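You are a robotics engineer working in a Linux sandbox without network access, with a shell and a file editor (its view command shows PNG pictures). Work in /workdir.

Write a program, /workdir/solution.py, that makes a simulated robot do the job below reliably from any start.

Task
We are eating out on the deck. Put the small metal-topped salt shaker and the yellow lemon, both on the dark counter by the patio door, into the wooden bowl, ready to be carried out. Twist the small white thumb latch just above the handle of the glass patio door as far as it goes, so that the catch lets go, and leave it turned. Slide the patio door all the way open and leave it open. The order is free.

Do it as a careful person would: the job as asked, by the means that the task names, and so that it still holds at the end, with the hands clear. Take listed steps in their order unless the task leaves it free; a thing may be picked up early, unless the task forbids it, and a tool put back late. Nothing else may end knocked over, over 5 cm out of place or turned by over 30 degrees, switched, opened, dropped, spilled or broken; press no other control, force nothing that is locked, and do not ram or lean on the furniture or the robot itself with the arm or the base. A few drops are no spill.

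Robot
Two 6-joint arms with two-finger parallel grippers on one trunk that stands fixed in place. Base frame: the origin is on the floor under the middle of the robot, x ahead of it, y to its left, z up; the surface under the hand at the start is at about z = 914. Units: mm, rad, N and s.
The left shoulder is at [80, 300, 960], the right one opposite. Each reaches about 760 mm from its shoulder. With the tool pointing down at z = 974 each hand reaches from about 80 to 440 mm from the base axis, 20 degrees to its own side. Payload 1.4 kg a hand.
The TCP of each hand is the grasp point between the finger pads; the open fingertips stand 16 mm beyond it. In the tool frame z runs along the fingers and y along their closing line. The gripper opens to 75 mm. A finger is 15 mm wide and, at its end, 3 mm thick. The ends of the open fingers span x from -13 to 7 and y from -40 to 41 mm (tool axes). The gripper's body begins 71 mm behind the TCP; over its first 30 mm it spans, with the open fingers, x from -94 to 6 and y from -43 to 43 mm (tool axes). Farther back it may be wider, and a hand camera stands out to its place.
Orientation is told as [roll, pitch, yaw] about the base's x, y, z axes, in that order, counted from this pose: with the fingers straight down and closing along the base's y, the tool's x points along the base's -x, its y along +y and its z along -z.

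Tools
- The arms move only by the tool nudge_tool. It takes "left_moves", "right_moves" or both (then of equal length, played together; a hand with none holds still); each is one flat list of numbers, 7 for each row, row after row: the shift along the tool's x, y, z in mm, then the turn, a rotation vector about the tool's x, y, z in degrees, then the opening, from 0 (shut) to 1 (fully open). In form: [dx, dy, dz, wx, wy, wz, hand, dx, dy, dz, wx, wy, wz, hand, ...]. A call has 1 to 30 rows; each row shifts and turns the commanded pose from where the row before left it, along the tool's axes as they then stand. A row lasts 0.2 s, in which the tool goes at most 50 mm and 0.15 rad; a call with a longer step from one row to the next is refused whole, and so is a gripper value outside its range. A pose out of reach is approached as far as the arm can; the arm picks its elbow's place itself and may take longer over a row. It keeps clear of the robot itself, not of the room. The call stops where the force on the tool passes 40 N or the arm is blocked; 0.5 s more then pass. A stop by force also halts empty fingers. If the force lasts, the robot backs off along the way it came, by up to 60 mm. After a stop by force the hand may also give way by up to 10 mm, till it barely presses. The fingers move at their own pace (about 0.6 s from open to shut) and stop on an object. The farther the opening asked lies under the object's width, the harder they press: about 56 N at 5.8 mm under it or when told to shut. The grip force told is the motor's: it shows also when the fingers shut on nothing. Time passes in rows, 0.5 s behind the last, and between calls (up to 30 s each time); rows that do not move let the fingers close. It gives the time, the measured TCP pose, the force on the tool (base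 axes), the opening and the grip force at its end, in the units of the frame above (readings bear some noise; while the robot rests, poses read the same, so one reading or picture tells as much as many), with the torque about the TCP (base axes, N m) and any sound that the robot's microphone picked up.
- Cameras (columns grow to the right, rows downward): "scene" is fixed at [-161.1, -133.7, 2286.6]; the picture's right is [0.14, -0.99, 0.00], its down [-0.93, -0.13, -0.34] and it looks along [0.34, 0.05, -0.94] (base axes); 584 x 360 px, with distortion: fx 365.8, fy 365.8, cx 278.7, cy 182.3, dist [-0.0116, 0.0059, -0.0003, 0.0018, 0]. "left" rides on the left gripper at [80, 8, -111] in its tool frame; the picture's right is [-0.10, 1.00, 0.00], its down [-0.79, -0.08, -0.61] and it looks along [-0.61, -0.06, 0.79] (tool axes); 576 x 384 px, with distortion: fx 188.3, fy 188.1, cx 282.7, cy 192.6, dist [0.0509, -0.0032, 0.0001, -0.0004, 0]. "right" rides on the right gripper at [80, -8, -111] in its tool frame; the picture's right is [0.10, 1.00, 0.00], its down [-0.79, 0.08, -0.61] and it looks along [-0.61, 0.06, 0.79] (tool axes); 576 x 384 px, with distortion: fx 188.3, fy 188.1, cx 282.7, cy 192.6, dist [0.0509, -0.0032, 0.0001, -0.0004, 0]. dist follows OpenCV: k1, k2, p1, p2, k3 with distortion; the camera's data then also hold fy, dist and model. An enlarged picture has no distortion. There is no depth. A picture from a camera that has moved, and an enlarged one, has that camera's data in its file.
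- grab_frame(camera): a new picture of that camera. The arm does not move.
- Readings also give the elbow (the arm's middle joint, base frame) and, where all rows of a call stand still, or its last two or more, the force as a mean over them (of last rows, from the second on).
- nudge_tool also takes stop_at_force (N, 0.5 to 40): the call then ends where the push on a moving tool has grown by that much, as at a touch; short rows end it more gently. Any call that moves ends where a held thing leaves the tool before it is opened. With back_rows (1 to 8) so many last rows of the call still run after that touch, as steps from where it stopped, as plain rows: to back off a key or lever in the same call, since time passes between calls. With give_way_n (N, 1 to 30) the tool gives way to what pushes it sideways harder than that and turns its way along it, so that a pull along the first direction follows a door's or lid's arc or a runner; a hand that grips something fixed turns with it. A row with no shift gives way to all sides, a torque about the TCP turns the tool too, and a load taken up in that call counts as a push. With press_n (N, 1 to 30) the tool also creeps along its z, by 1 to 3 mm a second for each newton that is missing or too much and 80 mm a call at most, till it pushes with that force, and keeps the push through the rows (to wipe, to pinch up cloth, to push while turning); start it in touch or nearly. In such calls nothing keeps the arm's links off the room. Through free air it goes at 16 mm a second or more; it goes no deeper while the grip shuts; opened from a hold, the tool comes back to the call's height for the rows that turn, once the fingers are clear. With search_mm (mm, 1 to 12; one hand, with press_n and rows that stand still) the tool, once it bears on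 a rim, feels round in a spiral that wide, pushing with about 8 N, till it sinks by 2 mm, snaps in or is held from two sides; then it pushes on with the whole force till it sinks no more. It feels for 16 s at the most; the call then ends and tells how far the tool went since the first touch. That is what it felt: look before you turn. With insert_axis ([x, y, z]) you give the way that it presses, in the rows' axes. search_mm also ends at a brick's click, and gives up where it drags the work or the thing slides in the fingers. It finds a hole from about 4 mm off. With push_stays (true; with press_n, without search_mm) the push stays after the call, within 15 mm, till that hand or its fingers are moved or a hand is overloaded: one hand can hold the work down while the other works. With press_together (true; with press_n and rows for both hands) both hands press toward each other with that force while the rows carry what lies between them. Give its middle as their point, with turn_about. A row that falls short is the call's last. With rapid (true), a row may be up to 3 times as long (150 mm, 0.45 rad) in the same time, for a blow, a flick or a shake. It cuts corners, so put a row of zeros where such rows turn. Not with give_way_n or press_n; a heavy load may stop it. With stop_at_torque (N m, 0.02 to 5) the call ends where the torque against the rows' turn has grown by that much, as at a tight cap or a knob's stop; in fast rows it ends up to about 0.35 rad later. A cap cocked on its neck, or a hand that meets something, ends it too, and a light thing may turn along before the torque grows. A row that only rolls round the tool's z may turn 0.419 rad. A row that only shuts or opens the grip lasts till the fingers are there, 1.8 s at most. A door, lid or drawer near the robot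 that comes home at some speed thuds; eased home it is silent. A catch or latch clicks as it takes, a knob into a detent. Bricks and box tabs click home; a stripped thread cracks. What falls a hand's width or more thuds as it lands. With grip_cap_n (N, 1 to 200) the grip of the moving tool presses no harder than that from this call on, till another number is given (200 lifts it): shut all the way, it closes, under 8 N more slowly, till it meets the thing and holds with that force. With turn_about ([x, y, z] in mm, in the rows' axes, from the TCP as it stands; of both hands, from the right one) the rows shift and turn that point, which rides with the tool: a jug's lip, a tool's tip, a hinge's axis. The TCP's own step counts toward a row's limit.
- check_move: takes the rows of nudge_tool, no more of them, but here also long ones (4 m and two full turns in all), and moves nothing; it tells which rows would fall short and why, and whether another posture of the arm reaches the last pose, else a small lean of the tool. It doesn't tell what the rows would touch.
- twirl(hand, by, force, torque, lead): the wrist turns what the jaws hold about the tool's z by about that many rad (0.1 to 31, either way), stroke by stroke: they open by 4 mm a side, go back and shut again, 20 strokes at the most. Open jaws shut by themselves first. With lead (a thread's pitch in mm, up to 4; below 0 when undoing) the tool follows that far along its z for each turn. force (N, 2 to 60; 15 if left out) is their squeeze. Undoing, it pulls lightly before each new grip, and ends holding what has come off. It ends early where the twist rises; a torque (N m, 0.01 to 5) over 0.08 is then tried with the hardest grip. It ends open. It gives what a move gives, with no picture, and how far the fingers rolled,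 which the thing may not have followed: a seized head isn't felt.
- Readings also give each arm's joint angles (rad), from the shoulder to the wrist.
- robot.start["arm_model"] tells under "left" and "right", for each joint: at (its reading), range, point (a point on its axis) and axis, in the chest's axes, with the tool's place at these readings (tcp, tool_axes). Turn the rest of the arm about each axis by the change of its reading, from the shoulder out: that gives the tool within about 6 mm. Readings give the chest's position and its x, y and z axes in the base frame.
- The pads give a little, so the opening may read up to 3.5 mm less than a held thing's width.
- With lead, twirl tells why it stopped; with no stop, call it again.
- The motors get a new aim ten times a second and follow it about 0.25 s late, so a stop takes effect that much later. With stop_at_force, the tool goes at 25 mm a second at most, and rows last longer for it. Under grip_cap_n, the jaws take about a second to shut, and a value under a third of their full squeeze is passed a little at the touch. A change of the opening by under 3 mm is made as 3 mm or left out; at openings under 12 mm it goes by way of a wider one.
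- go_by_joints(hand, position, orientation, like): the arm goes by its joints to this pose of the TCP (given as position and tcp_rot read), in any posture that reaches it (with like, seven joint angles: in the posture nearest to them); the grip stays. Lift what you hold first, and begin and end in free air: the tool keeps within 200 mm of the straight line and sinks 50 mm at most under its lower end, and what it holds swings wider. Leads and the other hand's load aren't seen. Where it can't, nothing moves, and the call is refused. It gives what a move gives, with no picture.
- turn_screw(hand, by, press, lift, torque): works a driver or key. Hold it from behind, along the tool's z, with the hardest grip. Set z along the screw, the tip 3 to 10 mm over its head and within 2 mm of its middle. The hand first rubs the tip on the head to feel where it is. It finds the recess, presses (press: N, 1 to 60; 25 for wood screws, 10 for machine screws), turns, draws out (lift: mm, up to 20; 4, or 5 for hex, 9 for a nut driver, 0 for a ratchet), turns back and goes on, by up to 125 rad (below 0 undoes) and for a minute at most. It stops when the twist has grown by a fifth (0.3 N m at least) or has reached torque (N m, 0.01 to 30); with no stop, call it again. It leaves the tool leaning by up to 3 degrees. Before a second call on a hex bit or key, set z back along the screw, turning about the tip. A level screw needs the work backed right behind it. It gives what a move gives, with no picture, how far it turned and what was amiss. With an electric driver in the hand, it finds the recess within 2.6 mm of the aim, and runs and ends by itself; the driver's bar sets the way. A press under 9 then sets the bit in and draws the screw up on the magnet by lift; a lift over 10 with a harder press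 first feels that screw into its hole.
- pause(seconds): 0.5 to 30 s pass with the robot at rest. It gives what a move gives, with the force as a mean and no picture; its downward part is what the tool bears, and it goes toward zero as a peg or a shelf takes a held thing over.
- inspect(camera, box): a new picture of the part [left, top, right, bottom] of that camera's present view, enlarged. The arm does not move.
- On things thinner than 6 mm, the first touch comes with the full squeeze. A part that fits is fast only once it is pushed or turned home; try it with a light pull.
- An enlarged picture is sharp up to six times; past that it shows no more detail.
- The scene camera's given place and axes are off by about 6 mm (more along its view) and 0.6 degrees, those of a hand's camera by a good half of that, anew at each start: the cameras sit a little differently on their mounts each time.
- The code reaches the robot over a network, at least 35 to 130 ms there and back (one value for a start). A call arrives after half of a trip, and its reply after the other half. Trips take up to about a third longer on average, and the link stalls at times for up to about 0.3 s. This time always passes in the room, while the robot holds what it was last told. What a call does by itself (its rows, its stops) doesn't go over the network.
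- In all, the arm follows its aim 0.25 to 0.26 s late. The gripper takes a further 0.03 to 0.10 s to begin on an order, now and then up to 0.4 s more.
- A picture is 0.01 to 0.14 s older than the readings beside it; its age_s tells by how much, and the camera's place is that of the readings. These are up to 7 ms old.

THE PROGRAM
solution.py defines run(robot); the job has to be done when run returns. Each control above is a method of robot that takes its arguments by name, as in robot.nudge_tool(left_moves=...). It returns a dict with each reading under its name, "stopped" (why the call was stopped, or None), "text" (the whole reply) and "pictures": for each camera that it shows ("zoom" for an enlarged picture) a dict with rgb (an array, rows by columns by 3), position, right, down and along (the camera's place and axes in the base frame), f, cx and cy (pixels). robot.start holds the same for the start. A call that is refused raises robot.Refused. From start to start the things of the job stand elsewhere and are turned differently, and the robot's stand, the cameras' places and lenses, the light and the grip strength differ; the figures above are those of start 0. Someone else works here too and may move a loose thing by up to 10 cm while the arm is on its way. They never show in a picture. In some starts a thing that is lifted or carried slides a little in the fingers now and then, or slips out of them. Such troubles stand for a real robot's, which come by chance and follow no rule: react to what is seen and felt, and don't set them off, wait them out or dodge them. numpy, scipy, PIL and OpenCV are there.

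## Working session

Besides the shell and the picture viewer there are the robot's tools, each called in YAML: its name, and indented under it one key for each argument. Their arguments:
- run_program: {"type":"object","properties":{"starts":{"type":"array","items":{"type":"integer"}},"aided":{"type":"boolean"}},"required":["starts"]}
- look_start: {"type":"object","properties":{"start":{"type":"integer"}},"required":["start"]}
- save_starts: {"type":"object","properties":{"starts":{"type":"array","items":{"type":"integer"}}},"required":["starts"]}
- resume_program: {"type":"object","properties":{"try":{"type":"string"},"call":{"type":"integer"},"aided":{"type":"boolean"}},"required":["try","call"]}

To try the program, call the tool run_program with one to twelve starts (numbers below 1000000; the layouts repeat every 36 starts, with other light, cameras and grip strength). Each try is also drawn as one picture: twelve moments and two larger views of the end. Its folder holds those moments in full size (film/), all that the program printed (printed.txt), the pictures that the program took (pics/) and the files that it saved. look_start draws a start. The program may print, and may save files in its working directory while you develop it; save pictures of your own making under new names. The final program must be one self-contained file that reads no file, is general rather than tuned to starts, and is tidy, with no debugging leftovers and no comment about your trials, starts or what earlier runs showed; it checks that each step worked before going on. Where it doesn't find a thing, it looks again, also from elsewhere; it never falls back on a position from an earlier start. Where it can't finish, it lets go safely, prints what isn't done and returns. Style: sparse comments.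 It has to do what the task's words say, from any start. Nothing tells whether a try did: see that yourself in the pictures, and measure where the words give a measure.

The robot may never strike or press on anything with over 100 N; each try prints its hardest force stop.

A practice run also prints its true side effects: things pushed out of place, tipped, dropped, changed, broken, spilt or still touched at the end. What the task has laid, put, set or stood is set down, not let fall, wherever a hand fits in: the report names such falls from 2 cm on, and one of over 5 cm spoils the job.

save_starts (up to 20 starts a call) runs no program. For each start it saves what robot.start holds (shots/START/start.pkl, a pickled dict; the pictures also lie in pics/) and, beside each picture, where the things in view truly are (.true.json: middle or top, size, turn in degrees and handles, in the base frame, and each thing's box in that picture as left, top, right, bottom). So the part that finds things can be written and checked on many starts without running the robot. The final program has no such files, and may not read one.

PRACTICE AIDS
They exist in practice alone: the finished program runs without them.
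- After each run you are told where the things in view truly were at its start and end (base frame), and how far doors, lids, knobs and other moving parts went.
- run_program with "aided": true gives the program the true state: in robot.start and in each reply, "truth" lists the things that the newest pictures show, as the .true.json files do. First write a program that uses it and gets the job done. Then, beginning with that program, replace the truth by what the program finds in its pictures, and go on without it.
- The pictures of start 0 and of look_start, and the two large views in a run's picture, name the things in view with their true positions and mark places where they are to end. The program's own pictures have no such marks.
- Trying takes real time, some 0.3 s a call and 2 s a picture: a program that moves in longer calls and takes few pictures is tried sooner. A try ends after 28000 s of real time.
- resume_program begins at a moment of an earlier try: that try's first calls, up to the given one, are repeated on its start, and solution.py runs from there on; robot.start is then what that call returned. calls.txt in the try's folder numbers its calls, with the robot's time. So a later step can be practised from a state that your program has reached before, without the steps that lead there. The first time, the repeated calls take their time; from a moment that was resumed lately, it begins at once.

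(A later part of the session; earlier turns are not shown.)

```bash
cd /workdir && cat src/c_see.py src/c2_things.py src/c4_hardware.py; cat mk.sh ed.py shm.py lib.py
```

```text
class View:
    """A picture and its camera."""

    def __init__(self, picture):
        self.rgb = np.asarray(picture['rgb'], np.float32)[..., :3]
        self.size = np.array(self.rgb.shape[1::-1])
        self.position = np.array(picture['position'], float)
        self.axes = np.array([picture[name] for name in ('right', 'down', 'along')], float)
        self.focal = np.array([picture['f'], picture.get('fy') or picture['f']], float)
        self.centre = np.array([picture['cx'], picture['cy']], float)
        self.dist = np.array(picture['dist'] if picture.get('dist') is not None else np.zeros(5), float)

    def pixels(self, points, bent=True):
        """Where points show in the picture; NaN for those behind the camera."""
        seen = (points - self.position) @ self.axes.T
        x, y = np.moveaxis(seen[..., :2] / np.where(seen[..., 2:] > 5, seen[..., 2:], np.nan), -1, 0)
        k1, k2, p1, p2, _ = self.dist * bent
        r2 = np.minimum(x * x + y * y, 6)
        bulge = 1 + k1 * r2 + k2 * r2 * r2
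        x, y = x * bulge + 2 * p1 * x * y + p2 * (r2 + 2 * x * x), y * bulge + 2 * p2 * x * y + p1 * (r2 + 2 * y * y)
        return np.stack([x, y], -1) * self.focal + self.centre

    def ground(self, pixels, height):
        """The points at a height that these pixels show."""
        matrix = np.array([[self.focal[0], 0, self.centre[0]], [0, self.focal[1], self.centre[1]], [0, 0, 1]])
        flat = cv2.undistortPoints(np.array(pixels, float).reshape(-1, 1, 2), matrix, self.dist)[:, 0]
        rays = np.c_[flat, np.ones(len(flat))] @ self.axes
        return self.position + rays * (height - self.position[2]) / rays[:, 2:]


def sample(image, pixels):
    """An image's values at pixels; NaN outside it."""
    spots = np.nan_to_num(pixels, nan=-9)
    return map_coordinates(image, [spots[..., 1], spots[..., 0]], order=1, cval=np.nan)


def climb(score, start, steps, rounds):
    """The best parameters near a start, by ever finer grids."""
    grid = np.stack(np.meshgrid(*[np.arange(-2, 3)] * len(start)), -1).reshape(-1, len(start))
    for fineness in 0.6 ** np.arange(rounds):
        tries = start + grid * steps * fineness
        scores = score(tries)
        start = tries[np.argmax(scores)]
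    return start, scores.max()


# Edges in the door's frame: two ends, the side that is whiter (or, on the wooden floor, redder).
WHITE_EDGES = [((10, 38, 200), (10, 38, 880), -Y), ((10, 38, 1100), (10, 38, 1700), -Y),
               ((-620, -372, 914), (-330, -372, 914), Y), ((-330, -372, 914), (-40, -372, 914), Y),
               ((-25, -400, 914), (-25, -750, 914), Z), ((-20, -376, 930), (-20, -376, 1380), Y),
               ((-20, -390, 1403), (-20, -500, 1403), Z)]
FLOOR_EDGES = [((-30, -300, 0), (-30, 700, 0), -X), ((-1100, -345, 0), (-60, -345, 0), Y)]


def find_room(view):
    """The door's frame, from the scene camera's picture."""
    white = view.rgb.min(-1) / np.percentile(view.rgb.min(-1), 88)
    red = (view.rgb[..., 0] - view.rgb[..., 2]) / (view.rgb[..., 0] + 40)

    def scorer(reach, blur):
        def score(poses):
            axes = Rotation.from_euler('z', poses[:, 2:], degrees=True).as_matrix()
            steps = []
            for image, spots, sides in layers:
                more, less = [sample(image, view.pixels(np.einsum('pij,nj->pni', axes, spots + way * reach * sides)
                                                        + poses[:, None] * [1, 1, 0])) for way in (1, -1)]
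                steps.append(np.nan_to_num(np.clip((more - less) / 0.3, -1, 1)))
            return np.hstack(steps).mean(-1)

        layers = [(cv2.GaussianBlur(image, (0, 0), blur), np.concatenate([np.linspace(a, b, 14) for a, b, _ in edges]),
                   np.repeat([side for *_, side in edges], 14, axis=0))
                  for image, edges in ((white, WHITE_EDGES), (red, FLOOR_EDGES))]
        return score

    poses = np.stack(np.meshgrid(np.arange(300, 950, 30.0), np.arange(-600, 700, 30.0), np.arange(-70, 71, 4.0)), -1).reshape(-1, 3)
    rough = np.concatenate([scorer(28, 2.0)(part) for part in np.array_split(poses, 20)])
    fits = [climb(scorer(18, 1.4), pose, [12, 12, 1.5], 2)[0] for pose in poses[np.argsort(-rough)[:12]]]
    pose, score = max((climb(scorer(8, 0.8), pose, [5, 5, 0.6], 4) for pose in fits), key=lambda fit: fit[1])
    return Room(pose * [1, 1, 0], pose[2]), score


# Outlines as rings: place along the axis, radius. Of the shaker, the salt and the cap show.
RINGS = {'lemon': [(39.5 * np.sin(a), 29 * np.cos(a)**0.85) for a in np.linspace(-1.45, 1.45, 13)],
         'shaker': [(-37, 18.2), (11, 16.8), (32, 16.8), (38, 13.5), (44, 6)],
         'bowl': [(-55, 45), (-42, 60), (-20, 70), (20, 82), (55, 88.3)]}
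CIRCLE = turn(np.arange(32)[:, None] * np.pi / 16 * Z) @ X
BLOB = {'lemon': (0, 31), 'shaker': (-8, 20), 'bowl': (20, 80)}


def tint(rgb, kind):
    """How well each pixel's colour fits a kind of thing, from 0 to 1."""
    r, g, b = np.moveaxis(rgb, -1, 0)
    if kind == 'lemon':
        fit = (g - b - 0.9 * np.maximum(r - g, 0) - 12) / (0.35 * r + 25)
    elif kind == 'bowl':
        fit = (0.8 * r - b - 2.5 * np.maximum(g - b - 1.7 * (r - g) - 5, 0) - 5) / (0.2 * r + 12)
    elif kind == 'pale':
        fit = (0.6 - (r - b) / (r + 10)) / 0.3
    else:
        fit = (np.minimum(g, b) - np.maximum(r - b - 20, 0)) / 200
    return np.clip(fit, 0, 1)


def outline(view, thing, count=72):
    """Points of a thing on its outline in a picture, their pixels and the outline's outward normals."""
    ring = CIRCLE[:, :2] @ np.linalg.svd(thing.axis[None])[2][1:]
    points = np.concatenate([thing.middle + at * thing.axis + radius * ring for at, radius in RINGS[thing.kind]])
    points = points[(points - view.position) @ view.axes[2] > 20]
    if len(points) < 50:
        raise Failed('it is behind the camera')
    hull = cv2.convexHull(view.pixels(points, bent=False).astype(np.float32), returnPoints=False)[:, 0]
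    points = points[np.r_[hull, hull[0]]]
    rays = (points - view.position) / norm(points - view.position)[:, None]
    walked = np.r_[0, np.cumsum(norm(np.diff(rays, axis=0)))]
    points = np.stack([np.interp(np.arange(count) * walked[-1] / count, walked, part) for part in points.T], -1)
    pixels = view.pixels(points)
    along = np.roll(pixels, -1, 0) - np.roll(pixels, 1, 0)
    return points, pixels, along[:, ::-1] * [1, -1] / norm(along)[:, None]


def fit_thing(view, image, thing, firm):
    """Draw a thing's outline onto the edges in a picture, keeping its height and its turn so firmly."""
    height = thing.middle[2]
    for reach in np.array([1, 1, 0.6, 0.4, 0.25, 0.15, 0.15]) * (0.5 * BLOB[thing.kind][1] + 4):
        points, pixels, normals = outline(view, thing)
        scale = view.focal[0] / norm(thing.middle - view.position)
        edge = max(1.2, 1.2 * scale)
        offsets = np.linspace(-1, 1, 25) * max(reach * scale, 1.5)
        inside, outside = [sample(image, pixels[:, None] + (offsets + way)[:, None] * normals[:, None]) for way in (-edge, edge)]
        steps = np.nan_to_num((inside - outside) / (0.3 + 0.7 * inside))
        weights = np.maximum(steps * (1 - 0.3 * (offsets / offsets[-1])**2), 1e-3)
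        weights = np.maximum(weights - 0.8 * weights.max(1, keepdims=True), 0)
        shifts, trust = weights @ offsets / weights.sum(1), np.clip(steps.max(1) / 0.3 - 0.3, 0, 1)
        motions = [X, Y, Z, np.cross(Z, points - thing.middle) / 40]
        slopes = np.nan_to_num(np.stack([((view.pixels(points + way) - pixels) * normals).sum(-1) for way in motions], -1))
        stay, weights = np.diag([0.02, 0.02, firm[0], 99 if thing.upright() else firm[1]]) * scale, trust
        for _ in range(3):
            change = np.linalg.lstsq(np.vstack([slopes * weights[:, None], stay]),
                                     np.r_[shifts * weights, stay @ [0, 0, height - thing.middle[2], 0]], rcond=None)[0]
            weights = trust / np.sqrt(1 + ((slopes @ change - shifts) / (0.4 * offsets[-1]))**2)
        thing = Thing(thing.kind, thing.middle + change[:3], turn(change[3] / 40 * Z) @ thing.axis)
    shown = np.isfinite(inside[:, 12] + outside[:, 12])
    return thing, np.clip(steps[:, 9:16].max(1) / 0.5, 0, 1).sum() / max(shown.sum(), 36)


def spot(view, room, expected, within, firm=(8, 0.1), mouth=None):
    """The best match for a thing near where it is expected, on the counter or in the bowl's mouth; and its worth, up to 1."""
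    kind, image = expected.kind, tint(view.rgb, expected.kind)
    wood = cv2.morphologyEx(tint(view.rgb, 'bowl'), cv2.MORPH_OPEN, np.ones((13, 13))) > 0.5
    hidden = ~mouth if mouth is not None else cv2.dilate(np.uint8(wood & (kind != 'bowl')), np.ones((3, 3))) > 0
    lift, radius = BLOB[kind]
    size = radius * view.focal[0] / norm(expected.middle - view.position)
    if kind == 'shaker':
        image = cv2.morphologyEx(image, cv2.MORPH_CLOSE, cv2.getStructuringElement(cv2.MORPH_ELLIPSE, (int(0.6 * size) | 1,) * 2))
    image[hidden] = 0
    blobs = cv2.blur(image, (int(1.4 * size) | 1,) * 2) - cv2.blur(image, (int(4 * size) | 1,) * 2)
    blobs = cv2.GaussianBlur(blobs, (0, 0), min(0.3 * size, 8))
    rows, columns = np.nonzero((blobs == cv2.dilate(blobs, np.ones((9, 9)))) & (blobs > 0.05))
    image[hidden], fits = np.nan, [(expected, 0.0)]
    if not len(rows):
        return fits[0]
    middles = view.ground(np.c_[columns, rows], expected.middle[2] + lift * expected.axis[2]) - lift * expected.axis[2] * Z
    x, y, _ = room.local(middles).T
    near = (norm(middles - expected.middle) < within) & (x > -680) & (x < -20) & (y < -340) & (y > -950)
    middles = list(middles[near][np.argsort(-blobs[rows, columns][near])[:6]]) + [expected.middle]
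    turns = [0] if expected.upright() or firm[1] > 1 else [0, np.pi / 2] if kind == 'lemon' else np.arange(8) * np.pi / 4
    for middle in middles:
        for angle in turns:
            axis = turn(angle * Z) @ expected.axis
            with contextlib.suppress(Failed):
                fits.append(fit_thing(view, image, Thing(kind, middle - lift * axis * [1, 1, 0], axis), firm))
    return max(fits, key=lambda fit: fit[1] * (abs(fit[0].middle[2] - expected.middle[2]) < 45))


def find_glass(view, room, things):
    """The drinking glass that stands on the counter, by the thin line of its rim."""
    grey = cv2.GaussianBlur(np.log(view.rgb.mean(-1) + 20), (0, 0), 0.6)
    lines = np.subtract(*[cv2.morphologyEx(grey, how, np.ones((5, 5))) for how in (cv2.MORPH_CLOSE, cv2.MORPH_OPEN)])
    lines = cv2.GaussianBlur(lines, (0, 0), 0.7) + 0.02
    tops = room.at(np.stack(np.meshgrid(np.arange(-620, -60, 3.0), np.arange(-900, -400, 3.0), COUNTER + 92), -1).reshape(-1, 3))
    tops = tops[np.all([norm((tops - t.middle)[:, :2]) > (120 if t.kind == 'bowl' else 60) for t in things], axis=0)]
    on, inside, outside = [sample(lines, view.pixels(tops[:, None] + radius * CIRCLE)) for radius in (39, 32, 46)]
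    scores = np.nan_to_num(np.clip(1 - np.maximum(inside, outside) / on, -0.2, 0.5)).mean(-1)
    return Thing('glass', tops[np.argmax(scores)] - 46 * Z, Z), scores.max()


# Edges of the door's leaf: two ends, the lighter side, the number of points. The first shows only while it is shut.
LEAF_EDGES = [((6, -35, 850), (6, -35, 1220), Y, 24), ((19, 34, 850), (19, 34, 1220), -Y, 24),
              ((0, -17, 885), (0, -17, 1163), Y, 24), ((0, 17, 885), (0, 17, 1163), -Y, 24),
              ((0, -14, 1168), (0, 14, 1168), -Z, 7), ((0, -14, 880), (0, 14, 880), Z, 7)]
PADDLE_EDGES = [((-17, -6.5, -32), (-17, -6.5, 4), Y, 8), ((-17, 6.5, -32), (-17, 6.5, 4), -Y, 8),
                ((-17, -4, 8), (-17, 4, 8), -Z, 4), ((-17, -4, -35), (-17, 4, -35), Z, 4)]
BOW = np.array([[-8, 5, 1073], [-15, 10, 1068], [-25, 17, 1056], [-34, 23, 1040], [-43, 30, 1020], [-51, 35, 990.0]])
LATCH_PIVOT = np.array([0, 0, 1140.0])


def edge_points(edges):
    return (np.concatenate([np.linspace(a, b, count) for a, b, _, count in edges]),
            np.concatenate([[side] * count for *_, side, count in edges]))


def paddle_points(angle):
    points, sides = (part @ turn(np.radians(angle) * X) for part in edge_points(PADDLE_EDGES))
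    return points + LATCH_PIVOT, sides


def bow_points(eye):
    bow = np.vstack([BOW, BOW[-2::-1] * [1, 1, -1] + 2 * BOW[-1] * Z])
    middles = np.concatenate([np.linspace(a, b, 3)[:2] for a, b in zip(bow, bow[1:])])
    sides = np.cross(np.gradient(middles, axis=0), middles - eye)
    sides /= norm(sides)[:, None]
    return np.vstack([middles - 7.5 * sides, middles + 7.5 * sides]), np.vstack([sides, -sides])


def find_leaf(view, leaf, target, reach, latch, ajar=False):
    """The frame of the door's leaf as a hand's camera sees it round a target; also its roll, the latch's angle and the match's worth."""
    grey = np.log(view.rgb.mean(-1) + 10)
    parts = edge_points(LEAF_EDGES[ajar:]), bow_points(leaf.local(view.position)), paddle_points(latch)
    points, sides = map(np.concatenate, zip(*parts))
    shown = np.isfinite(sample(grey, view.pixels(leaf.at(points)))) & (abs(points[:, 2] - target[2]) < 160)
    ray = target - leaf.local(view.position)
    ways = np.array([ray / ray[0], Y, Z])

    def scorer(width, points=points[shown], sides=sides[shown]):
        def score(fits):
            rolls, shifts = turn(fits[:, 3:] / 100 * X), target + fits[:, None, :3] @ ways
            light, dark = [sample(image, view.pixels(leaf.at((points - target + way * sides) @ rolls + shifts))) for way in (width, -width)]
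            return np.nan_to_num(np.tanh((light - dark) / 0.08)).mean(-1)

        image = cv2.GaussianBlur(grey, (0, 0), max(0.5 * width * view.focal[0] / norm(ray), 0.6))
        return score

    spans = [np.linspace(-share * reach, share * reach, count) for share, count in ((0.8, 7), (1, 31), (0.8, 13))]
    fits = np.stack(np.meshgrid(*spans, np.arange(-10, 11, 4.0)), -1).reshape(-1, 4)
    rough = np.concatenate([scorer(3.5)(part) for part in np.array_split(fits, 8)])
    fits = np.array([climb(scorer(2.5), fit, [5, 1.3, 2.5, 1.3], 2)[0] for fit in fits[np.argsort(-rough)[:10]]])
    fit, score = climb(scorer(1.5), fits[np.argmax(scorer(1.5)(fits))], [2, 0.7, 1, 0.7], 3)
    latch = max(range(0, 60, 2), key=lambda angle: scorer(2, *paddle_points(angle))(fit[None])[0])
    return Room(leaf.at(fit[:3] @ ways), leaf.heading), np.degrees(fit[3] / 100), latch, score
cd /workdir/src; cat a_arm.py b_plan.py c_see.py c2_things.py c3_counter.py c4_hardware.py d_door.py dbg.py $1.py > ../solution.py; python3 -m pyflakes ../solution.py 2>/dev/null; python3 -c "import ast;ast.parse(open('../solution.py').read())"
def sub(path, old, new, count=1):
    s=open(path).read()
    assert old in s, (path, old)
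    open(path,'w').write(s.replace(old,new,count))
import sys,pickle
from t6 import sheet
it=[]
for a in sys.argv[1:]:
    r,idx=a.split(':'); d=pickle.load(open(f'runs/{r[:3]}_start{r[4:]}/shots.pkl','rb'))
    it+=[(r+' '+d[i]['tag'],d[i]['rgb']) for i in eval(f'[{idx}]')]
sheet('v/a.png',it,3,480,320)
import glob
exec(''.join(open(f'/workdir/src/{n}.py').read() for n in ['a_arm','b_plan','c_see','c2_things','c4_hardware']))
np.set_printoptions(suppress=True, precision=1, linewidth=200)
NAMES={'lemon':'lemon','shaker':'salt shaker','bowl':'wooden bowl'}
def true_thing(T,k):
    t=T[NAMES[k]]; a=np.radians(t['yaw'])
    return Thing(k,t['centre'],[np.cos(a),np.sin(a),0] if k=='lemon' else Z)
def draw(im,view,th,col,k=1):
    try: _,u,n=outline(view,th)
    except Failed: return
    for p in u:
        if np.isfinite(p).all() and abs(p).max()<5000: cv2.circle(im,(int((p[0]+.5)*k),int((p[1]+.5)*k)),1,col,-1)

def log(*a): pass
class Rb: pass
def setup(s):
    import data
    d,T=data.load(s); rb=Rb(); rb.start=d; arm=Arm(rb,'right'); Rm,o=data.room(T); room=Room([o[0],o[1],0],np.degrees(np.arctan2(Rm[1,0],Rm[0,0])))
    return arm,room,{k:true_thing(T,k) for k in NAMES}|({'glass':Thing('glass',T['tumbler']['centre'],Z)} if 'tumbler' in T else {})
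LAYOUTS=[0,1,2,3,4,5,8,9,10,11,12,13,14,17,18,19,21,22,24,25,26,27,28,29,30,31,33,35,52]
```

```bash
cd /workdir && ls runs | tail -20; grep -v "settle\|pic" runs/046_start9/log.txt
```

```text
043_start18
043_start19
043_start21
043_start24
043_start3
043_start9
044_start14
044_start21
044_start22
044_start9
045_start0
045_start17
045_start2
045_start9
046_start1
046_start17
046_start2
046_start5
046_start8
046_start9
    6 room [ 668.3 -145.    -0. ] -0.14 0.76943266
    8 overlook 10 [('bowl', array([ 186., -663.,  970.]), array([0., 0., 1.]), np.float64(1.0)), ('lemon', array([ 439., -707.,  943.]), array([1. , 0.1, 0. ]), np.float64(0.98)), ('shaker', array([ 403., -631.,  958.]), array([0., 0., 1.]), np.float64(0.94)), ('glass', array([ 325., -894.,  960.]), array([0., 0., 1.]), np.float32(0.24))]
   11 glance bowl [ 168.7 -692.6  999.1] [0. 0. 1.] 0.98 [-17.  -29.4  29.5]
   11    also lemon [ 426.8 -749.   972.2] 0.99 [  4.5 -12.8   0.1]
   11    also shaker [ 380.7 -665.   987.6] 0.62 [-5.4 -4.6 -0. ]
   11 in bowl lemon 0
   11 in bowl shaker 127
   13 glance lemon [ 434.2 -736.6  976.2] [1.  0.1 0. ] 0.93 [ 7.4 12.4  4. ]
   13    also bowl [ 179.9 -670.4 1003.2] 0.44 [11.2 22.2 -0. ]
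   13    also shaker [ 395.1 -661.2  991.7] 0.45 [ 8.9 -0.8 -0. ]
   14 glance shaker [ 408.2 -667.4  974.3] [0. 0. 1.] 0.84 [ 22.   -7.  -17.4]
   14    also bowl [ 183.5 -696.9  985.8] 0.69 [14.8 -4.4  0.1]
   14    also lemon [ 446.7 -760.2  958.8] 0.77 [ 12.6 -23.5   0. ]
   14 plan shaker [ 405.8 -664.9  983.2] 0.0
   16 sight shaker [ 404.8 -660.4  970. ] [0. 0. 1.] 0.73 [-3.3  6.9 -4.3]
   16 plan shaker [ 402.6 -658.1  978.7] 0.0
   18 sight shaker [ 402.1 -657.1  970.5] [0. 0. 1.] 0.70 [-2.8  3.5  0.7]
   23 gripped 36.7 [ 3.  -0.1  8.4] [ 0.7 -1.3  1.4]
   32 down [ 0. -0. -1.] [ 2.  -4.3  3.5] 36.7
   37 glance lemon [ 433.  -735.8  978.3] [1.  0.1 0. ] 0.97 [ 4.6 -9.2 23.5]
   37    also bowl [ 180.5 -666.8 1005.3] 0.44 [17.5 15.7 -0. ]
   37    also shaker [ 423.8 -539.8  993.8] 0.46 [96.6 44.4  0. ]
   37 plan lemon [ 425.2 -737.6  978.9] 3.0
   40 sight lemon [ 423.8 -741.1  960.2] [1.  0.1 0. ] 0.96 [ -9.2  -5.3 -18.1]
   40 plan lemon [ 424.1 -741.1  956.2] 2.5
   43 sight lemon [ 430.  -734.8  955.1] [1.  0.1 0. ] 0.96 [ 3.5  5.6 -4.2]
   48 gripped 51.7 [-6.9 -0.9 -3.7] [ 0.4 -3.3  0.2]
   54 glance bowl [ 165.3 -694.7  994.9] [0. 0. 1.] 0.83 [  8.9 -12.5  12. ]
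   54    also shaker [ 299.  -594.   983.4] 0.36 [-21.7 -10.2  -0. ]
   57 sight bowl [ 166.6 -690.7  985.5] [0. 0. 1.] 0.60 [ 1.3  4.  -9.4]
   63 down [-1.2  1.4 -1.2] [ 0.8 -3.7  5.9] 51.7
   68 glance bowl [ 167.  -693.3  997.1] [0. 0. 1.] 0.96 [ 0.7 -2.9 11.2]
   68    also shaker [ 299.1 -593.1  985.6] 0.33 [-22.7 -13.6  -0. ]
   68    also lemon [ 168.8 -708.8  970.1] 0.10 [ 11.7 -15.9  -0. ]
   68 in bowl lemon 1977
   68    lies [-12.9   3.8 -19. ] [ 0.3 -1.   0. ]
   68 in bowl shaker 0
   70 glance shaker [ 331.9 -594.6  972.1] [0. 0. 1.] 0.90 [ 10.1 -15.1 -13.5]
   70    also bowl [ 188.4 -702.   983.8] 0.56 [21.3 -8.7  0.1]
   70 plan shaker [ 329.5 -592.   981.2] 0.0
   72 sight shaker [ 326.7 -591.2  966.5] [0. 0. 1.] 0.86 [-5.1  3.4 -5.6]
   72 plan shaker [ 324.4 -588.7  975.6] 0.0
   74 sight shaker [ 323.2 -587.4  968.2] [0. 0. 1.] 0.81 [-3.6  3.9  1.7]
   79 gripped 36.7 [ 3.1  0.  12.5] [ 0.7 -0.6  2.5]
   82 glance bowl [ 166.1 -694.2  995.6] [0. 0. 1.] 0.84 [ 7.5 -7.9 16.3]
   82 in bowl lemon 976
   82    lies [-24.8  14.9 -19. ] [1.  0.1 0. ]
   85 sight bowl [ 166.5 -701.   982.1] [0. 0. 1.] 0.83 [  0.4  -6.8 -13.5]
   91 down [ 2.6  5.5 -2.7] [-0.2 -3.9  6.2] 36.7
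   92 down [ 1.6  5.8 -3. ] [ 1.3 -5.9  7.6] 36.7
   98 glance bowl [ 168.9 -694.4  995.7] [0. 0. 1.] 0.95 [ 3.   6.2 12.6]
   98    also shaker [ 168.3 -745.1  984.2] 0.34 [ -0.4 -26.4   0. ]
   98 in bowl lemon 2088
   98    lies [  8.9  24.2 -19. ] [-0.7  0.7  0. ]
   98 in bowl shaker 1932
   98    lies [ -3.9 -26.3  -3.5] [0. 0. 1.]
  106 leaf right [-21.2  -1.1  35.8] [-2.05, 2.0, 0.73]
  108 near [ 9.1  0.9 -4.4] roll -1.4 latch 2 0.71
  115 touch [ -20.4    0.3 1126.3] [-8.2 -2.5 -2.7] None
  117 latch grip 12.2 [ -20.5    1.8 1122.9] -1.8072492097356294
  120 latch 43.075406000923586 [ 0.6 -0.3 -1.2] False None 12.6
  121 latch 51.60656664224184 46.22678241663891 [ 0.6 -0.1 -1.1] False None 12.6
  122 latch 54.60656664224184 48.518578059907526 [ 0.7  0.  -1. ] True None 12.6
  122 latch 57.60656664224184 48.97667985485483 [ 1.1  0.1 -0.9] False None 12.6
  128 latch seen 42 0.72
  131 near [-2.4 -0.4 -2.4] roll -2.0 latch 42 0.60
  138 touch [ -22.3  -11.7 1128. ] [-6.  -2.4 -2.5] None
  140 latch grip 12.6 [ -21.8   -6.1 1123.8] 39.52307776519408
  144 latch 43.87644316551819 [ 0.6  0.1 -0.7] False None 12.6
  144 latch 50.9533947557927 47.199647429822 [ 0.5  0.1 -0.7] False None 12.6
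  145 latch 53.9533947557927 48.91786028273202 [ 0.7  0.1 -0.6] True None 12.6
  146 latch 56.9533947557927 49.605532832596566 [ 1.1  0.1 -0.6] False None 12.6
  152 latch seen 42 0.71
  154 near [-0.  -0.3  0.2] roll -1.9 latch 42 0.65
  160 touch [ -21.7  -11.3 1126.3] [-5.4 -1.4 -2.6] None
  162 latch grip 12.9 [ -22.    -7.1 1122.2] 40.09552393720495
  166 latch 44.621207470670946 [ 0.6 -0.3 -0.5] False None 12.6
  166 latch 51.10923927606828 47.59945227242417 [ 0.5 -0.2 -0.6] True None 12.6
  167 latch 54.10923927606828 49.08815411554976 [ 0.7 -0.  -0.4] False None 12.6
  168 latch 57.10923927606828 49.662911933289344 [ 1.1  0.1 -0.6] False None 12.6
  174 latch seen 40 0.72
  177 near [-2.4 -0.3 -0.4] roll -1.9 latch 40 0.63
  184 touch [ -20.3  -10.  1126.8] [-5.3 -1.6 -2.3] None
  186 latch grip 12.9 [ -20.5   -5.9 1122.2] 37.91691704855297
  190 latch 44.27601189753497 [ 0.5 -0.1 -0.7] False None 12.6
  190 latch 51.05881899009677 47.4270990410089 [ 0.5 -0.  -0.7] True None 12.6
  191 latch 54.05881899009677 49.0885748944652 [ 0.8  0.2 -0.8] False None 12.6
  192 latch 57.05881899009677 49.89094097244941 [ 1.2  0.  -0.6] False None 12.6
  198 latch seen 42 0.72
```

```bash
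cd /workdir && grep -v "settle\|pic\|also" runs/046_start17/log.txt | cut -c1-220
```

```text
    6 room [562.  409.2   0. ] 44.744 0.61875695
    8 overlook 10 [('bowl', array([ 529., -320.,  970.]), array([0., 0., 1.]), np.float64(0.82)), ('lemon', array([ 740., -208.,  943.]), array([0.3, 0.9, 0. ]), np.float64(0.99)), ('shaker', array([ 617., -101.,  958.])
   12 glance bowl [ 519.9 -324.3  983.4] [0. 0. 1.] 1.00 [-8.9 -4.  13.8]
   12 in bowl lemon 0
   12 in bowl shaker 0
   14 glance lemon [ 741.9 -207.3  953.7] [0.2 1.  0. ] 1.00 [11.2  4.6 -2.6]
   14 plan lemon [ 737.  -213.5  955.2] 47.8
   18 sight lemon [ 732.  -198.5  955.2] [0.2 1.  0. ] 1.00 [-9.9  8.8  1.5]
   18 plan lemon [ 727.  -205.   955.6] 30.6
   21 sight lemon [ 730.5 -194.2  954.4] [0.2 1.  0. ] 0.98 [-1.4  4.4 -0.9]
   29 gripped 54.0 [-9.1 -0.3  3.7] [-4.8 -1.   1. ]
   34 glance bowl [ 520.3 -325.4  983.1] [0. 0. 1.] 0.82 [ 12.9 -12.5   1.4]
   38 sight bowl [ 517.4 -321.5  975.3] [0. 0. 1.] 0.77 [-2.9  3.9 -7.8]
   44 down [ 1.7 -2.  -3. ] [ 5.3 -0.7  1.1] 54.0
   45 down [ 1.8 -1.7 -4.4] [ 0.2 -1.7  3.1] 54.0
   51 glance bowl [ 521.  -323.7  984.3] [0. 0. 1.] 1.00 [ 3.8 -2.3  8.7]
   51 in bowl lemon 1402
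   51    lies [-19.8   9.3 -19. ] [ 1.  -0.1  0. ]
   51 in bowl shaker 32
   53 glance shaker [612.5 -99.4 972.7] [0. 0. 1.] 0.87 [20.  -9.6 -0. ]
   53 plan shaker [ 609.8 -100.4  981. ] 0.4
   55 sight shaker [607.1 -98.6 970.5] [0. 0. 1.] 0.71 [-5.4  0.9 -2.2]
   55 plan shaker [604.6 -99.5 978.6] 0.3
   58 sight shaker [602.7 -95.5 970.3] [0. 0. 1.] 0.62 [-4.6  3.  -0.1]
   67 gripped 36.8 [ 3.6 -0.9  6.3] [-0.8 -0.1  0.9]
   71 glance bowl [ 521.5 -325.7  983.5] [0. 0. 1.] 0.86 [10.  -6.   1.8]
   71 in bowl lemon 982
   71    lies [-23.5   2.9 -19. ] [0.3 1.  0. ]
   74 sight bowl [ 529.4 -322.5  973.1] [0. 0. 1.] 0.81 [  7.9   3.2 -10.4]
   80 down [ 6.3 -0.9 13. ] [ 4.2 -2.   7.7] 36.8
   87 glance bowl [ 519.8 -328.3  984.9] [0. 0. 1.] 0.99 [-9.  -5.2 10.8]
   87 in bowl lemon 666
   87    lies [-23.3  18.6 -19. ] [0.9 0.5 0. ]
   87 in bowl shaker 1164
   87    lies [  3.8 -17.   -3.5] [0. 0. 1.]
   94 leaf left [-16.5   8.5   7.3] [1.55, 0.0, 0.8]
   96 near [-8.4  2.9 -4.9] roll 1.7 latch 0 0.74
  103 touch [ -15.7    0.4 1116.3] [-4.7  0.2 -1.8] None
  105 latch grip 12.3 [ -15.9    3.  1119.6] 1.8048282971186917
  109 latch 47.60040276274481 [ 0.5  0.3 -0.7] False None 12.1
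  110 latch 54.65011844997677 50.58021938646667 [ 0.6  0.4 -0.7] False None 12.1
  110 latch 57.65011844997677 53.10140183623251 [ 0.5  0.7 -0.7] True None 12.1
  111 latch 60.65011844997677 53.78907866874807 [ 0.9  0.8 -0.6] False None 12.2
  112 latch 63.65011844997677 55.62221865461943 [ 1.1  0.8 -0.5] False None 12.7
  119 latch seen 50 0.71
  129 leaf left [11.  -4.   9.8] [1.36, 46.0, 0.68]
  132 near [-2.   5.1  0.4] roll 1.4 latch 50 0.62
  140 bar 0 17.2 [-32.2  41.5 980.5] [-31.  35. 980.] 1.0
  148 bar -70.0 13.5 [-42.9  24.4 980.9] [-43.   24.2 980. ] -69.0
  150 3 s-68 need21.0 glide k0.15 d2.8 [  6. -26.  -0.] [0.1 0.3 0.4] 13.5 41.0 
  151 3 s-68 need22.8 glide k0.15 d0.4 [  2. -25.   1.] [0.1 0.3 0.2] 13.5 41.0 
  152 3 s-68 need24.8 glide k0.15 d0.2 [  4. -26.   2.] [0.1 0.6 0.2] 13.5 41.0 
  153 4 s-68 need26.8 glide k0.15 d1.0 [  3. -28.   2.] [0.2 0.4 0.8] 13.5 41.0 
  155 8 s-68 need28.8 glide k0.15 d4.0 [  2. -27.   2.] [0.3 0.5 0.7] 13.5 41.0 
  156 15 s-68 need30.2 glide k0.15 d6.7 [  3. -27.   2.] [0.3 0.6 0.6] 13.7 41.0 
  157 24 s-68 need30.9 glide k0.15 d8.5 [  1. -26.   2.] [0.2 0.2 0.6] 13.7 41.0 
  158 33 s-68 need31.1 glide k0.15 d9.1 [  2. -26.   2.] [0.3 0.3 0.5] 13.7 41.0 
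  160 42 s-68 need31.4 glide k0.15 d9.0 [  3. -26.   1.] [0.2 0.3 0.5] 13.7 41.0 
  162 52 s-68 need31.7 tug 35.5 d10.6 [  6. -23.  -0.] [ 0.4  0.8 -0.1] 13.7 41.0 
  164 65 s-68 need31.9 tug 35.5 d12.3 [  4. -22.   1.] [ 0.6  0.9 -0. ] 13.7 41.0 
  166 78 s-68 need32.0 tug 36.0 d13.3 [  3. -22.   3.] [ 0.3  0.9 -0.1] 13.7 41.0 
  167 92 s-67 need32.1 glide k0.15 d14.4 [  2. -24.   3.] [0.4 0.9 0.5] 13.5 41.0 
  168 106 s-67 need32.2 glide k0.15 d14.2 [  4. -23.  -0.] [0.4 0.4 0.2] 13.5 41.0 
  169 122 s-67 need32.2 glide k0.15 d15.4 [  3. -23.   1.] [0.3 0.4 0.2] 13.5 41.0 
  171 136 s-66 need32.3 glide k0.15 d14.1 [ -0. -26.   2.] [0.6 0.8 0.3] 13.5 41.0 
  172 153 s-65 need32.3 glide k0.15 d16.7 [  2. -23.   1.] [0.3 0.5 0.2] 13.5 41.0 
  173 171 s-64 need32.3 glide k0.15 d18.2 [  1. -23.  -0.] [0.5 0.5 0.3] 13.4 41.0 
  174 188 s-63 need32.0 glide k0.15 d17.3 [  1. -23.   0.] [0.4 0.6 0.3] 13.4 41.0 
  176 204 s-61 need31.9 glide k0.15 d16.0 [  0. -24.   0.] [0.4 0.5 0.4] 13.4 41.0 
  177 222 s-59 need31.9 glide k0.15 d17.8 [ -0. -24.  -0.] [0.4 0.5 0.3] 13.4 41.0 
  178 241 s-56 need31.7 glide k0.15 d18.8 [ -0. -24.   0.] [0.4 0.5 0.2] 13.3 41.0 
  188 bar 0 17.2 [-31.6 278.1 979.7] [-32.4 275.7 980. ] 0.0
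  195 bar 56.0 17.8 [-37.9 291.5 978.8] [-40.3 292.9 980. ] 54.0
  197 259 s57 need31.4 glide k0.15 d18.6 [  2. -25.   0.] [0.1 0.4 0.2] 17.8 41.0 
  199 274 s58 need31.1 glide k0.15 d15.0 [  3. -24.   0.] [0.2 0.4 0.2] 17.8 41.0 
  200 289 s59 need31.2 glide k0.15 d14.3 [  1. -24.   0.] [0.2 0.4 0.2] 17.7 41.0 
  201 302 s60 need31.2 glide k0.15 d13.5 [  3. -25.   0.] [0.1 0.4 0.2] 17.7 41.0 
  202 317 s61 need31.3 glide k0.15 d14.8 [  4. -24.  -0.] [0.1 0.5 0.4] 17.7 41.0 
  204 332 s62 need31.4 glide k0.15 d14.8 [  1. -24.   1.] [0.2 0.5 0.2] 17.6 41.0 
  205 347 s63 need31.4 glide k0.15 d15.1 [  3. -24.   0.] [0.3 0.5 0.1] 17.6 41.0 
  206 362 s63 need31.4 glide k0.15 d15.0 [  1. -23.   1.] [ 0.6  0.6 -0.1] 17.6 41.0 
  207 376 s63 need31.5 glide k0.15 d14.6 [ -0. -23.  -1.] [0.6 0.6 0.1] 17.6 41.0 
  208 391 s63 need31.5 glide k0.15 d15.0 [ -0. -23.   0.] [0.8 0.8 0.2] 17.6 41.0 
  210 405 s63 need31.6 glide k0.15 d13.8 [  2. -23.  -1.] [0.9 0.9 0.7] 17.6 41.0 
  211 417 s63 need31.7 glide k0.15 d11.8 [  3. -25.  -0.] [0.8 0.9 0.5] 17.6 41.0 
  213 428 s63 need31.8 tug 35.5 d10.9 [ -2. -24.   2.] [0.4 0.8 0. ] 17.6 41.0 
  215 439 s63 need32.0 tug 35.5 d11.2 [ -1. -22.   0.] [0.7 1.  0.3] 17.6 41.0 
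  217 448 s63 need32.2 tug 35.0 d9.2 [  2. -24.  -0.] [0.6 0.9 0.2] 17.6 41.0 
  219 457 s62 need32.4 tug 35.0 d8.9 [ -5. -25.   0.] [ 0.3  0.7 -0.1] 17.6 41.0 
  221 465 s62 need32.7 tug 35.0 d8.3 [ -3. -26.   0.] [ 0.3  0.7 -0. ] 17.7 41.0 
  223 473 s62 need33.0 tug 35.0 d7.5 [ -5. -26.   0.] [ 0.5  0.8 -0.2] 17.7 41.0 
  225 480 s61 need33.4 tug 35.0 d7.1 [  0. -26.   0.] [0.7 1.  0.4] 17.7 41.0 
  227 487 s61 need34.0 tug 35.0 d7.6 [  1. -26.   1.] [0.3 0.7 0.1] 17.7 41.0 
  229 494 s61 need34.0 tug 34.5 d6.6 [ -3. -28.  -1.] [ 0.5  0.8 -0.1] 17.7 41.0 
  231 500 s61 need34.0 tug 34.5 d6.1 [ -1. -28.   0.] [0.6 0.9 0.3] 17.7 41.0 
  233 505 s61 need34.0 tug 34.5 d5.1 [ -2. -30.  -0.] [ 0.6  0.9 -0. ] 17.7 41.0 
  236 513 s60 need34.0 tug 35.5 d7.4 [  1. -27.  -1.] [0.3 0.8 0.2] 17.7 42.0 
  238 519 s60 need34.0 tug 35.5 d6.5 [  2. -28.   0.] [-0.1  0.7  0.5] 17.7 42.0 
  240 525 s60 need34.0 tug 35.5 d6.0 [  0. -29.   1.] [0.4 0.8 0.2] 17.7 42.0 
  242 533 s60 need34.0 tug 35.5 d7.4 [ -2. -28.   0.] [ 0.4  0.9 -0.1] 17.7 42.0 
  244 540 s59 need34.0 tug 35.5 d7.7 [ -1. -27.   1.] [0.6 0.8 0. ] 17.7 42.0 
  246 548 s59 need34.0 tug 35.5 d7.6 [  6. -26.   0.] [-0.7  0.8  0.9] 17.7 42.0 
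  248 555 s59 need34.0 tug 35.5 d6.8 [  3. -27.  -0.] [0.4 0.8 0.6] 17.7 42.0 
  250 561 s59 need34.0 tug 35.0 d6.7 [  1. -29.  -1.] [0.2 0.8 0.3] 17.7 42.0 
  252 568 s59 need34.0 tug 35.0 d6.7 [  1. -28.  -3.] [0.6 0.8 0.5] 17.7 42.0 
  254 574 s59 need34.0 tug 35.0 d5.6 [  0. -28.   1.] [0.4 0.9 0.2] 17.7 42.0 
  256 580 s59 need34.0 tug 36.0 d6.6 [  2. -26.   0.] [0.4 1.  0.7] 17.7 43.0 
  258 587 s59 need34.0 tug 36.0 d6.7 [  0. -27.   0.] [0.4 0.8 0.4] 17.7 43.0 
  260 593 s59 need34.0 tug 36.0 d5.8 [  2. -27.   0.] [0.4 0.9 0.5] 17.7 43.0 
  262 600 s59 need34.0 tug 37.0 d7.0 [  2. -25.   0.] [0.3 1.  0.7] 17.7 44.0 
  264 606 s59 need34.0 tug 37.0 d6.4 [  1. -27.  -1.] [0.3 0.9 0.6] 17.7 44.0 
  266 614 s59 need34.0 tug 37.0 d7.4 [  1. -26.  -1.] [0.4 0.9 0.6] 17.7 44.0 
  268 620 s59 need34.0 tug 37.0 d6.9 [  1. -26.  -1.] [0.1 0.9 0.6] 17.7 44.0 
  270 626 s59 need34.0 tug 37.0 d5.3 [ -0. -28.  -4.] [1.1 1.  0.5] 17.7 44.0 
  272 634 s59 need34.0 glide k0.15 d7.7 [  2. -27.  -1.] [0.5 1.  0.6] 17.7 45.0 
  273 641 s59 need34.0 glide k0.15 d7.5 [  1. -27.  -2.] [0.7 1.  0.5] 17.7 45.0 
  274 650 s59 need34.0 glide k0.15 d8.9 [  2. -26.  -2.] [0.9 1.  0.3] 17.7 45.0 
  275 STOP left stopped in row 3 (left hand): the force on the tool passed its limit at 40 N (the readings
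  276 658 s57 need34.0 glide k0.15 d8.5 [-0.  0. -0.] [0.3 0.1 0. ] 17.7 45.0 row 3 (left hand): the force on the too
  285 bar 0 16.5 [-35.6 694.3 983.3] [-36.  693.3 980. ] -1.0
  293 bar 70.0 17.4 [-47.6 709.5 981.9] [-47.8 711.4 980. ] 69.0
  296 668 s71 need34.0 tug 37.0 d9.4 [ -5. -28.  -0.] [0.2 0.2 0.2] 17.3 44.0 
  298 676 s71 need34.0 tug 37.0 d8.2 [  1. -25.  -2.] [0.3 0.5 0.5] 17.3 44.0 
  300 681 s70 need34.0 tug 37.0 d5.0 [ -1. -27.  -3.] [0.7 0.5 0.2] 17.3 44.0 
  302 689 s71 need34.0 tug 38.0 d7.7 [ -0. -24.  -2.] [0.4 0.6 0.6] 17.3 45.0 
  304 696 s70 need34.0 tug 38.0 d7.2 [ -1. -26.  -3.] [0.6 0.6 0.3] 17.3 45.0 
  306 702 s71 need34.0 tug 38.0 d6.4 [ -2. -28.  -3.] [0.6 0.6 0.5] 17.3 45.0 
  308 710 s71 need34.0 tug 38.0 d7.5 [ -1. -25.  -2.] [0.6 0.6 0.2] 17.3 45.0 
  310 716 s71 need34.0 tug 37.5 d6.2 [ -4. -28.  -2.] [0.6 0.5 0.2] 17.3 45.0 
  311 STOP left stopped in row 3 (left hand): the force on the tool passed its limit at 40 N (the readings
  312 723 s70 need34.0 tug 37.5 d7.0 [-2. -2. -0.] [ 0.2  0.2 -0.1] 17.3 45.0 row 3 (left hand): the force on the too
  314 STOP left stopped in row 6 (left hand): the force on the tool passed its limit at 40 N (the readings
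  315 729 s70 need34.0 tug 36.5 d5.9 [ 2.  2. -1.] [0.1 0.2 0.2] 17.3 44.0 row 6 (left hand): the force on the too
  316 STOP left stopped in row 5 (left hand): the force on the tool passed its limit at 40 N (the readings
  317 733 s71 need34.0 tug 35.5 d4.6 [-1.  1.  0.] [0.1 0.1 0.3] 17.3 43.0 row 5 (left hand): the force on the too
  319 STOP left stopped in row 5 (left hand): the force on the tool passed its limit at 40 N (the readings
  320 736 s71 need34.0 tug 34.5 d2.6 [-0. -2. -0.] [0.2 0.2 0.2] 17.2 42.0 row 5 (left hand): the force on the too
  321 STOP left stopped in row 6 (left hand): the force on the tool passed its limit at 40 N (the readings
  322 741 s71 need34.0 tug 33.5 d4.7 [1. 0. 0.] [0.1 0.1 0.2] 17.2 41.0 row 6 (left hand): the force on the too
  324 STOP left stopped in row 6 (left hand): the force on the tool passed its limit at 40 N (the readings
  325 745 s72 need34.0 tug 32.5 d4.6 [-0. -1. -1.] [0.3 0.2 0.2] 17.2 40.0 row 6 (left hand): the force on the too
  326 STOP left stopped in row 5 (left hand): the force on the tool passed its limit at 40 N (the readings
  327 750 s72 need34.0 tug 31.0 d4.9 [ 0. -1. -0.] [-0.  -0.   0.2] 17.2 39.0 row 5 (left hand): the force on the too
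  329 STOP left stopped in row 5 (left hand): the force on the tool passed its limit at 41 N (the readings
  330 752 s73 need34.0 tug 31.0 d2.0 [1. 1. 0.] [-0.2 -0.   0.1] 17.2 39.0 row 5 (left hand): the force on the too
  331 STOP left stopped in row 5 (left hand): the force on the tool passed its limit at 41 N (the readings
  332 752 s73 need34.0 tug 31.0 d-0.0 [ 0.  0. -0.] [0.2 0.1 0. ] 17.2 39.0 row 5 (left hand): the force on the too
  334 STOP left stopped in row 5 (left hand): the force on the tool passed its limit at 40 N (the readings
  334 754 s74 need34.0 tug 31.0 d1.4 [ 3.  4. -2.] [0.2 0.2 0. ] 17.2 39.0 row 5 (left hand): the force on the too
  336 STOP left stopped in row 5 (left hand): the force on the tool passed its limit at 40 N (the readings
  337 752 s75 need34.0 tug 31.0 d-1.7 [-1. -2. -1.] [0.1 0.2 0.1] 17.2 39.0 row 5 (left hand): the force on the too
  338 STOP left stopped in row 5 (left hand): the force on the tool passed its limit at 40 N (the readings
  339 752 s75 need34.0 tug 31.0 d0.0 [-1. -1.  0.] [ 0.1  0.1 -0. ] 17.2 39.0 row 5 (left hand): the force on the too
  341 STOP left stopped in row 5 (left hand): the force on the tool passed its limit at 40 N (the readings
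  342 752 s76 need34.0 tug 31.0 d0.3 [-2. -2.  0.] [ 0.2  0.1 -0. ] 17.2 39.0 row 5 (left hand): the force on the too
  343 end 752.1540058407271
```

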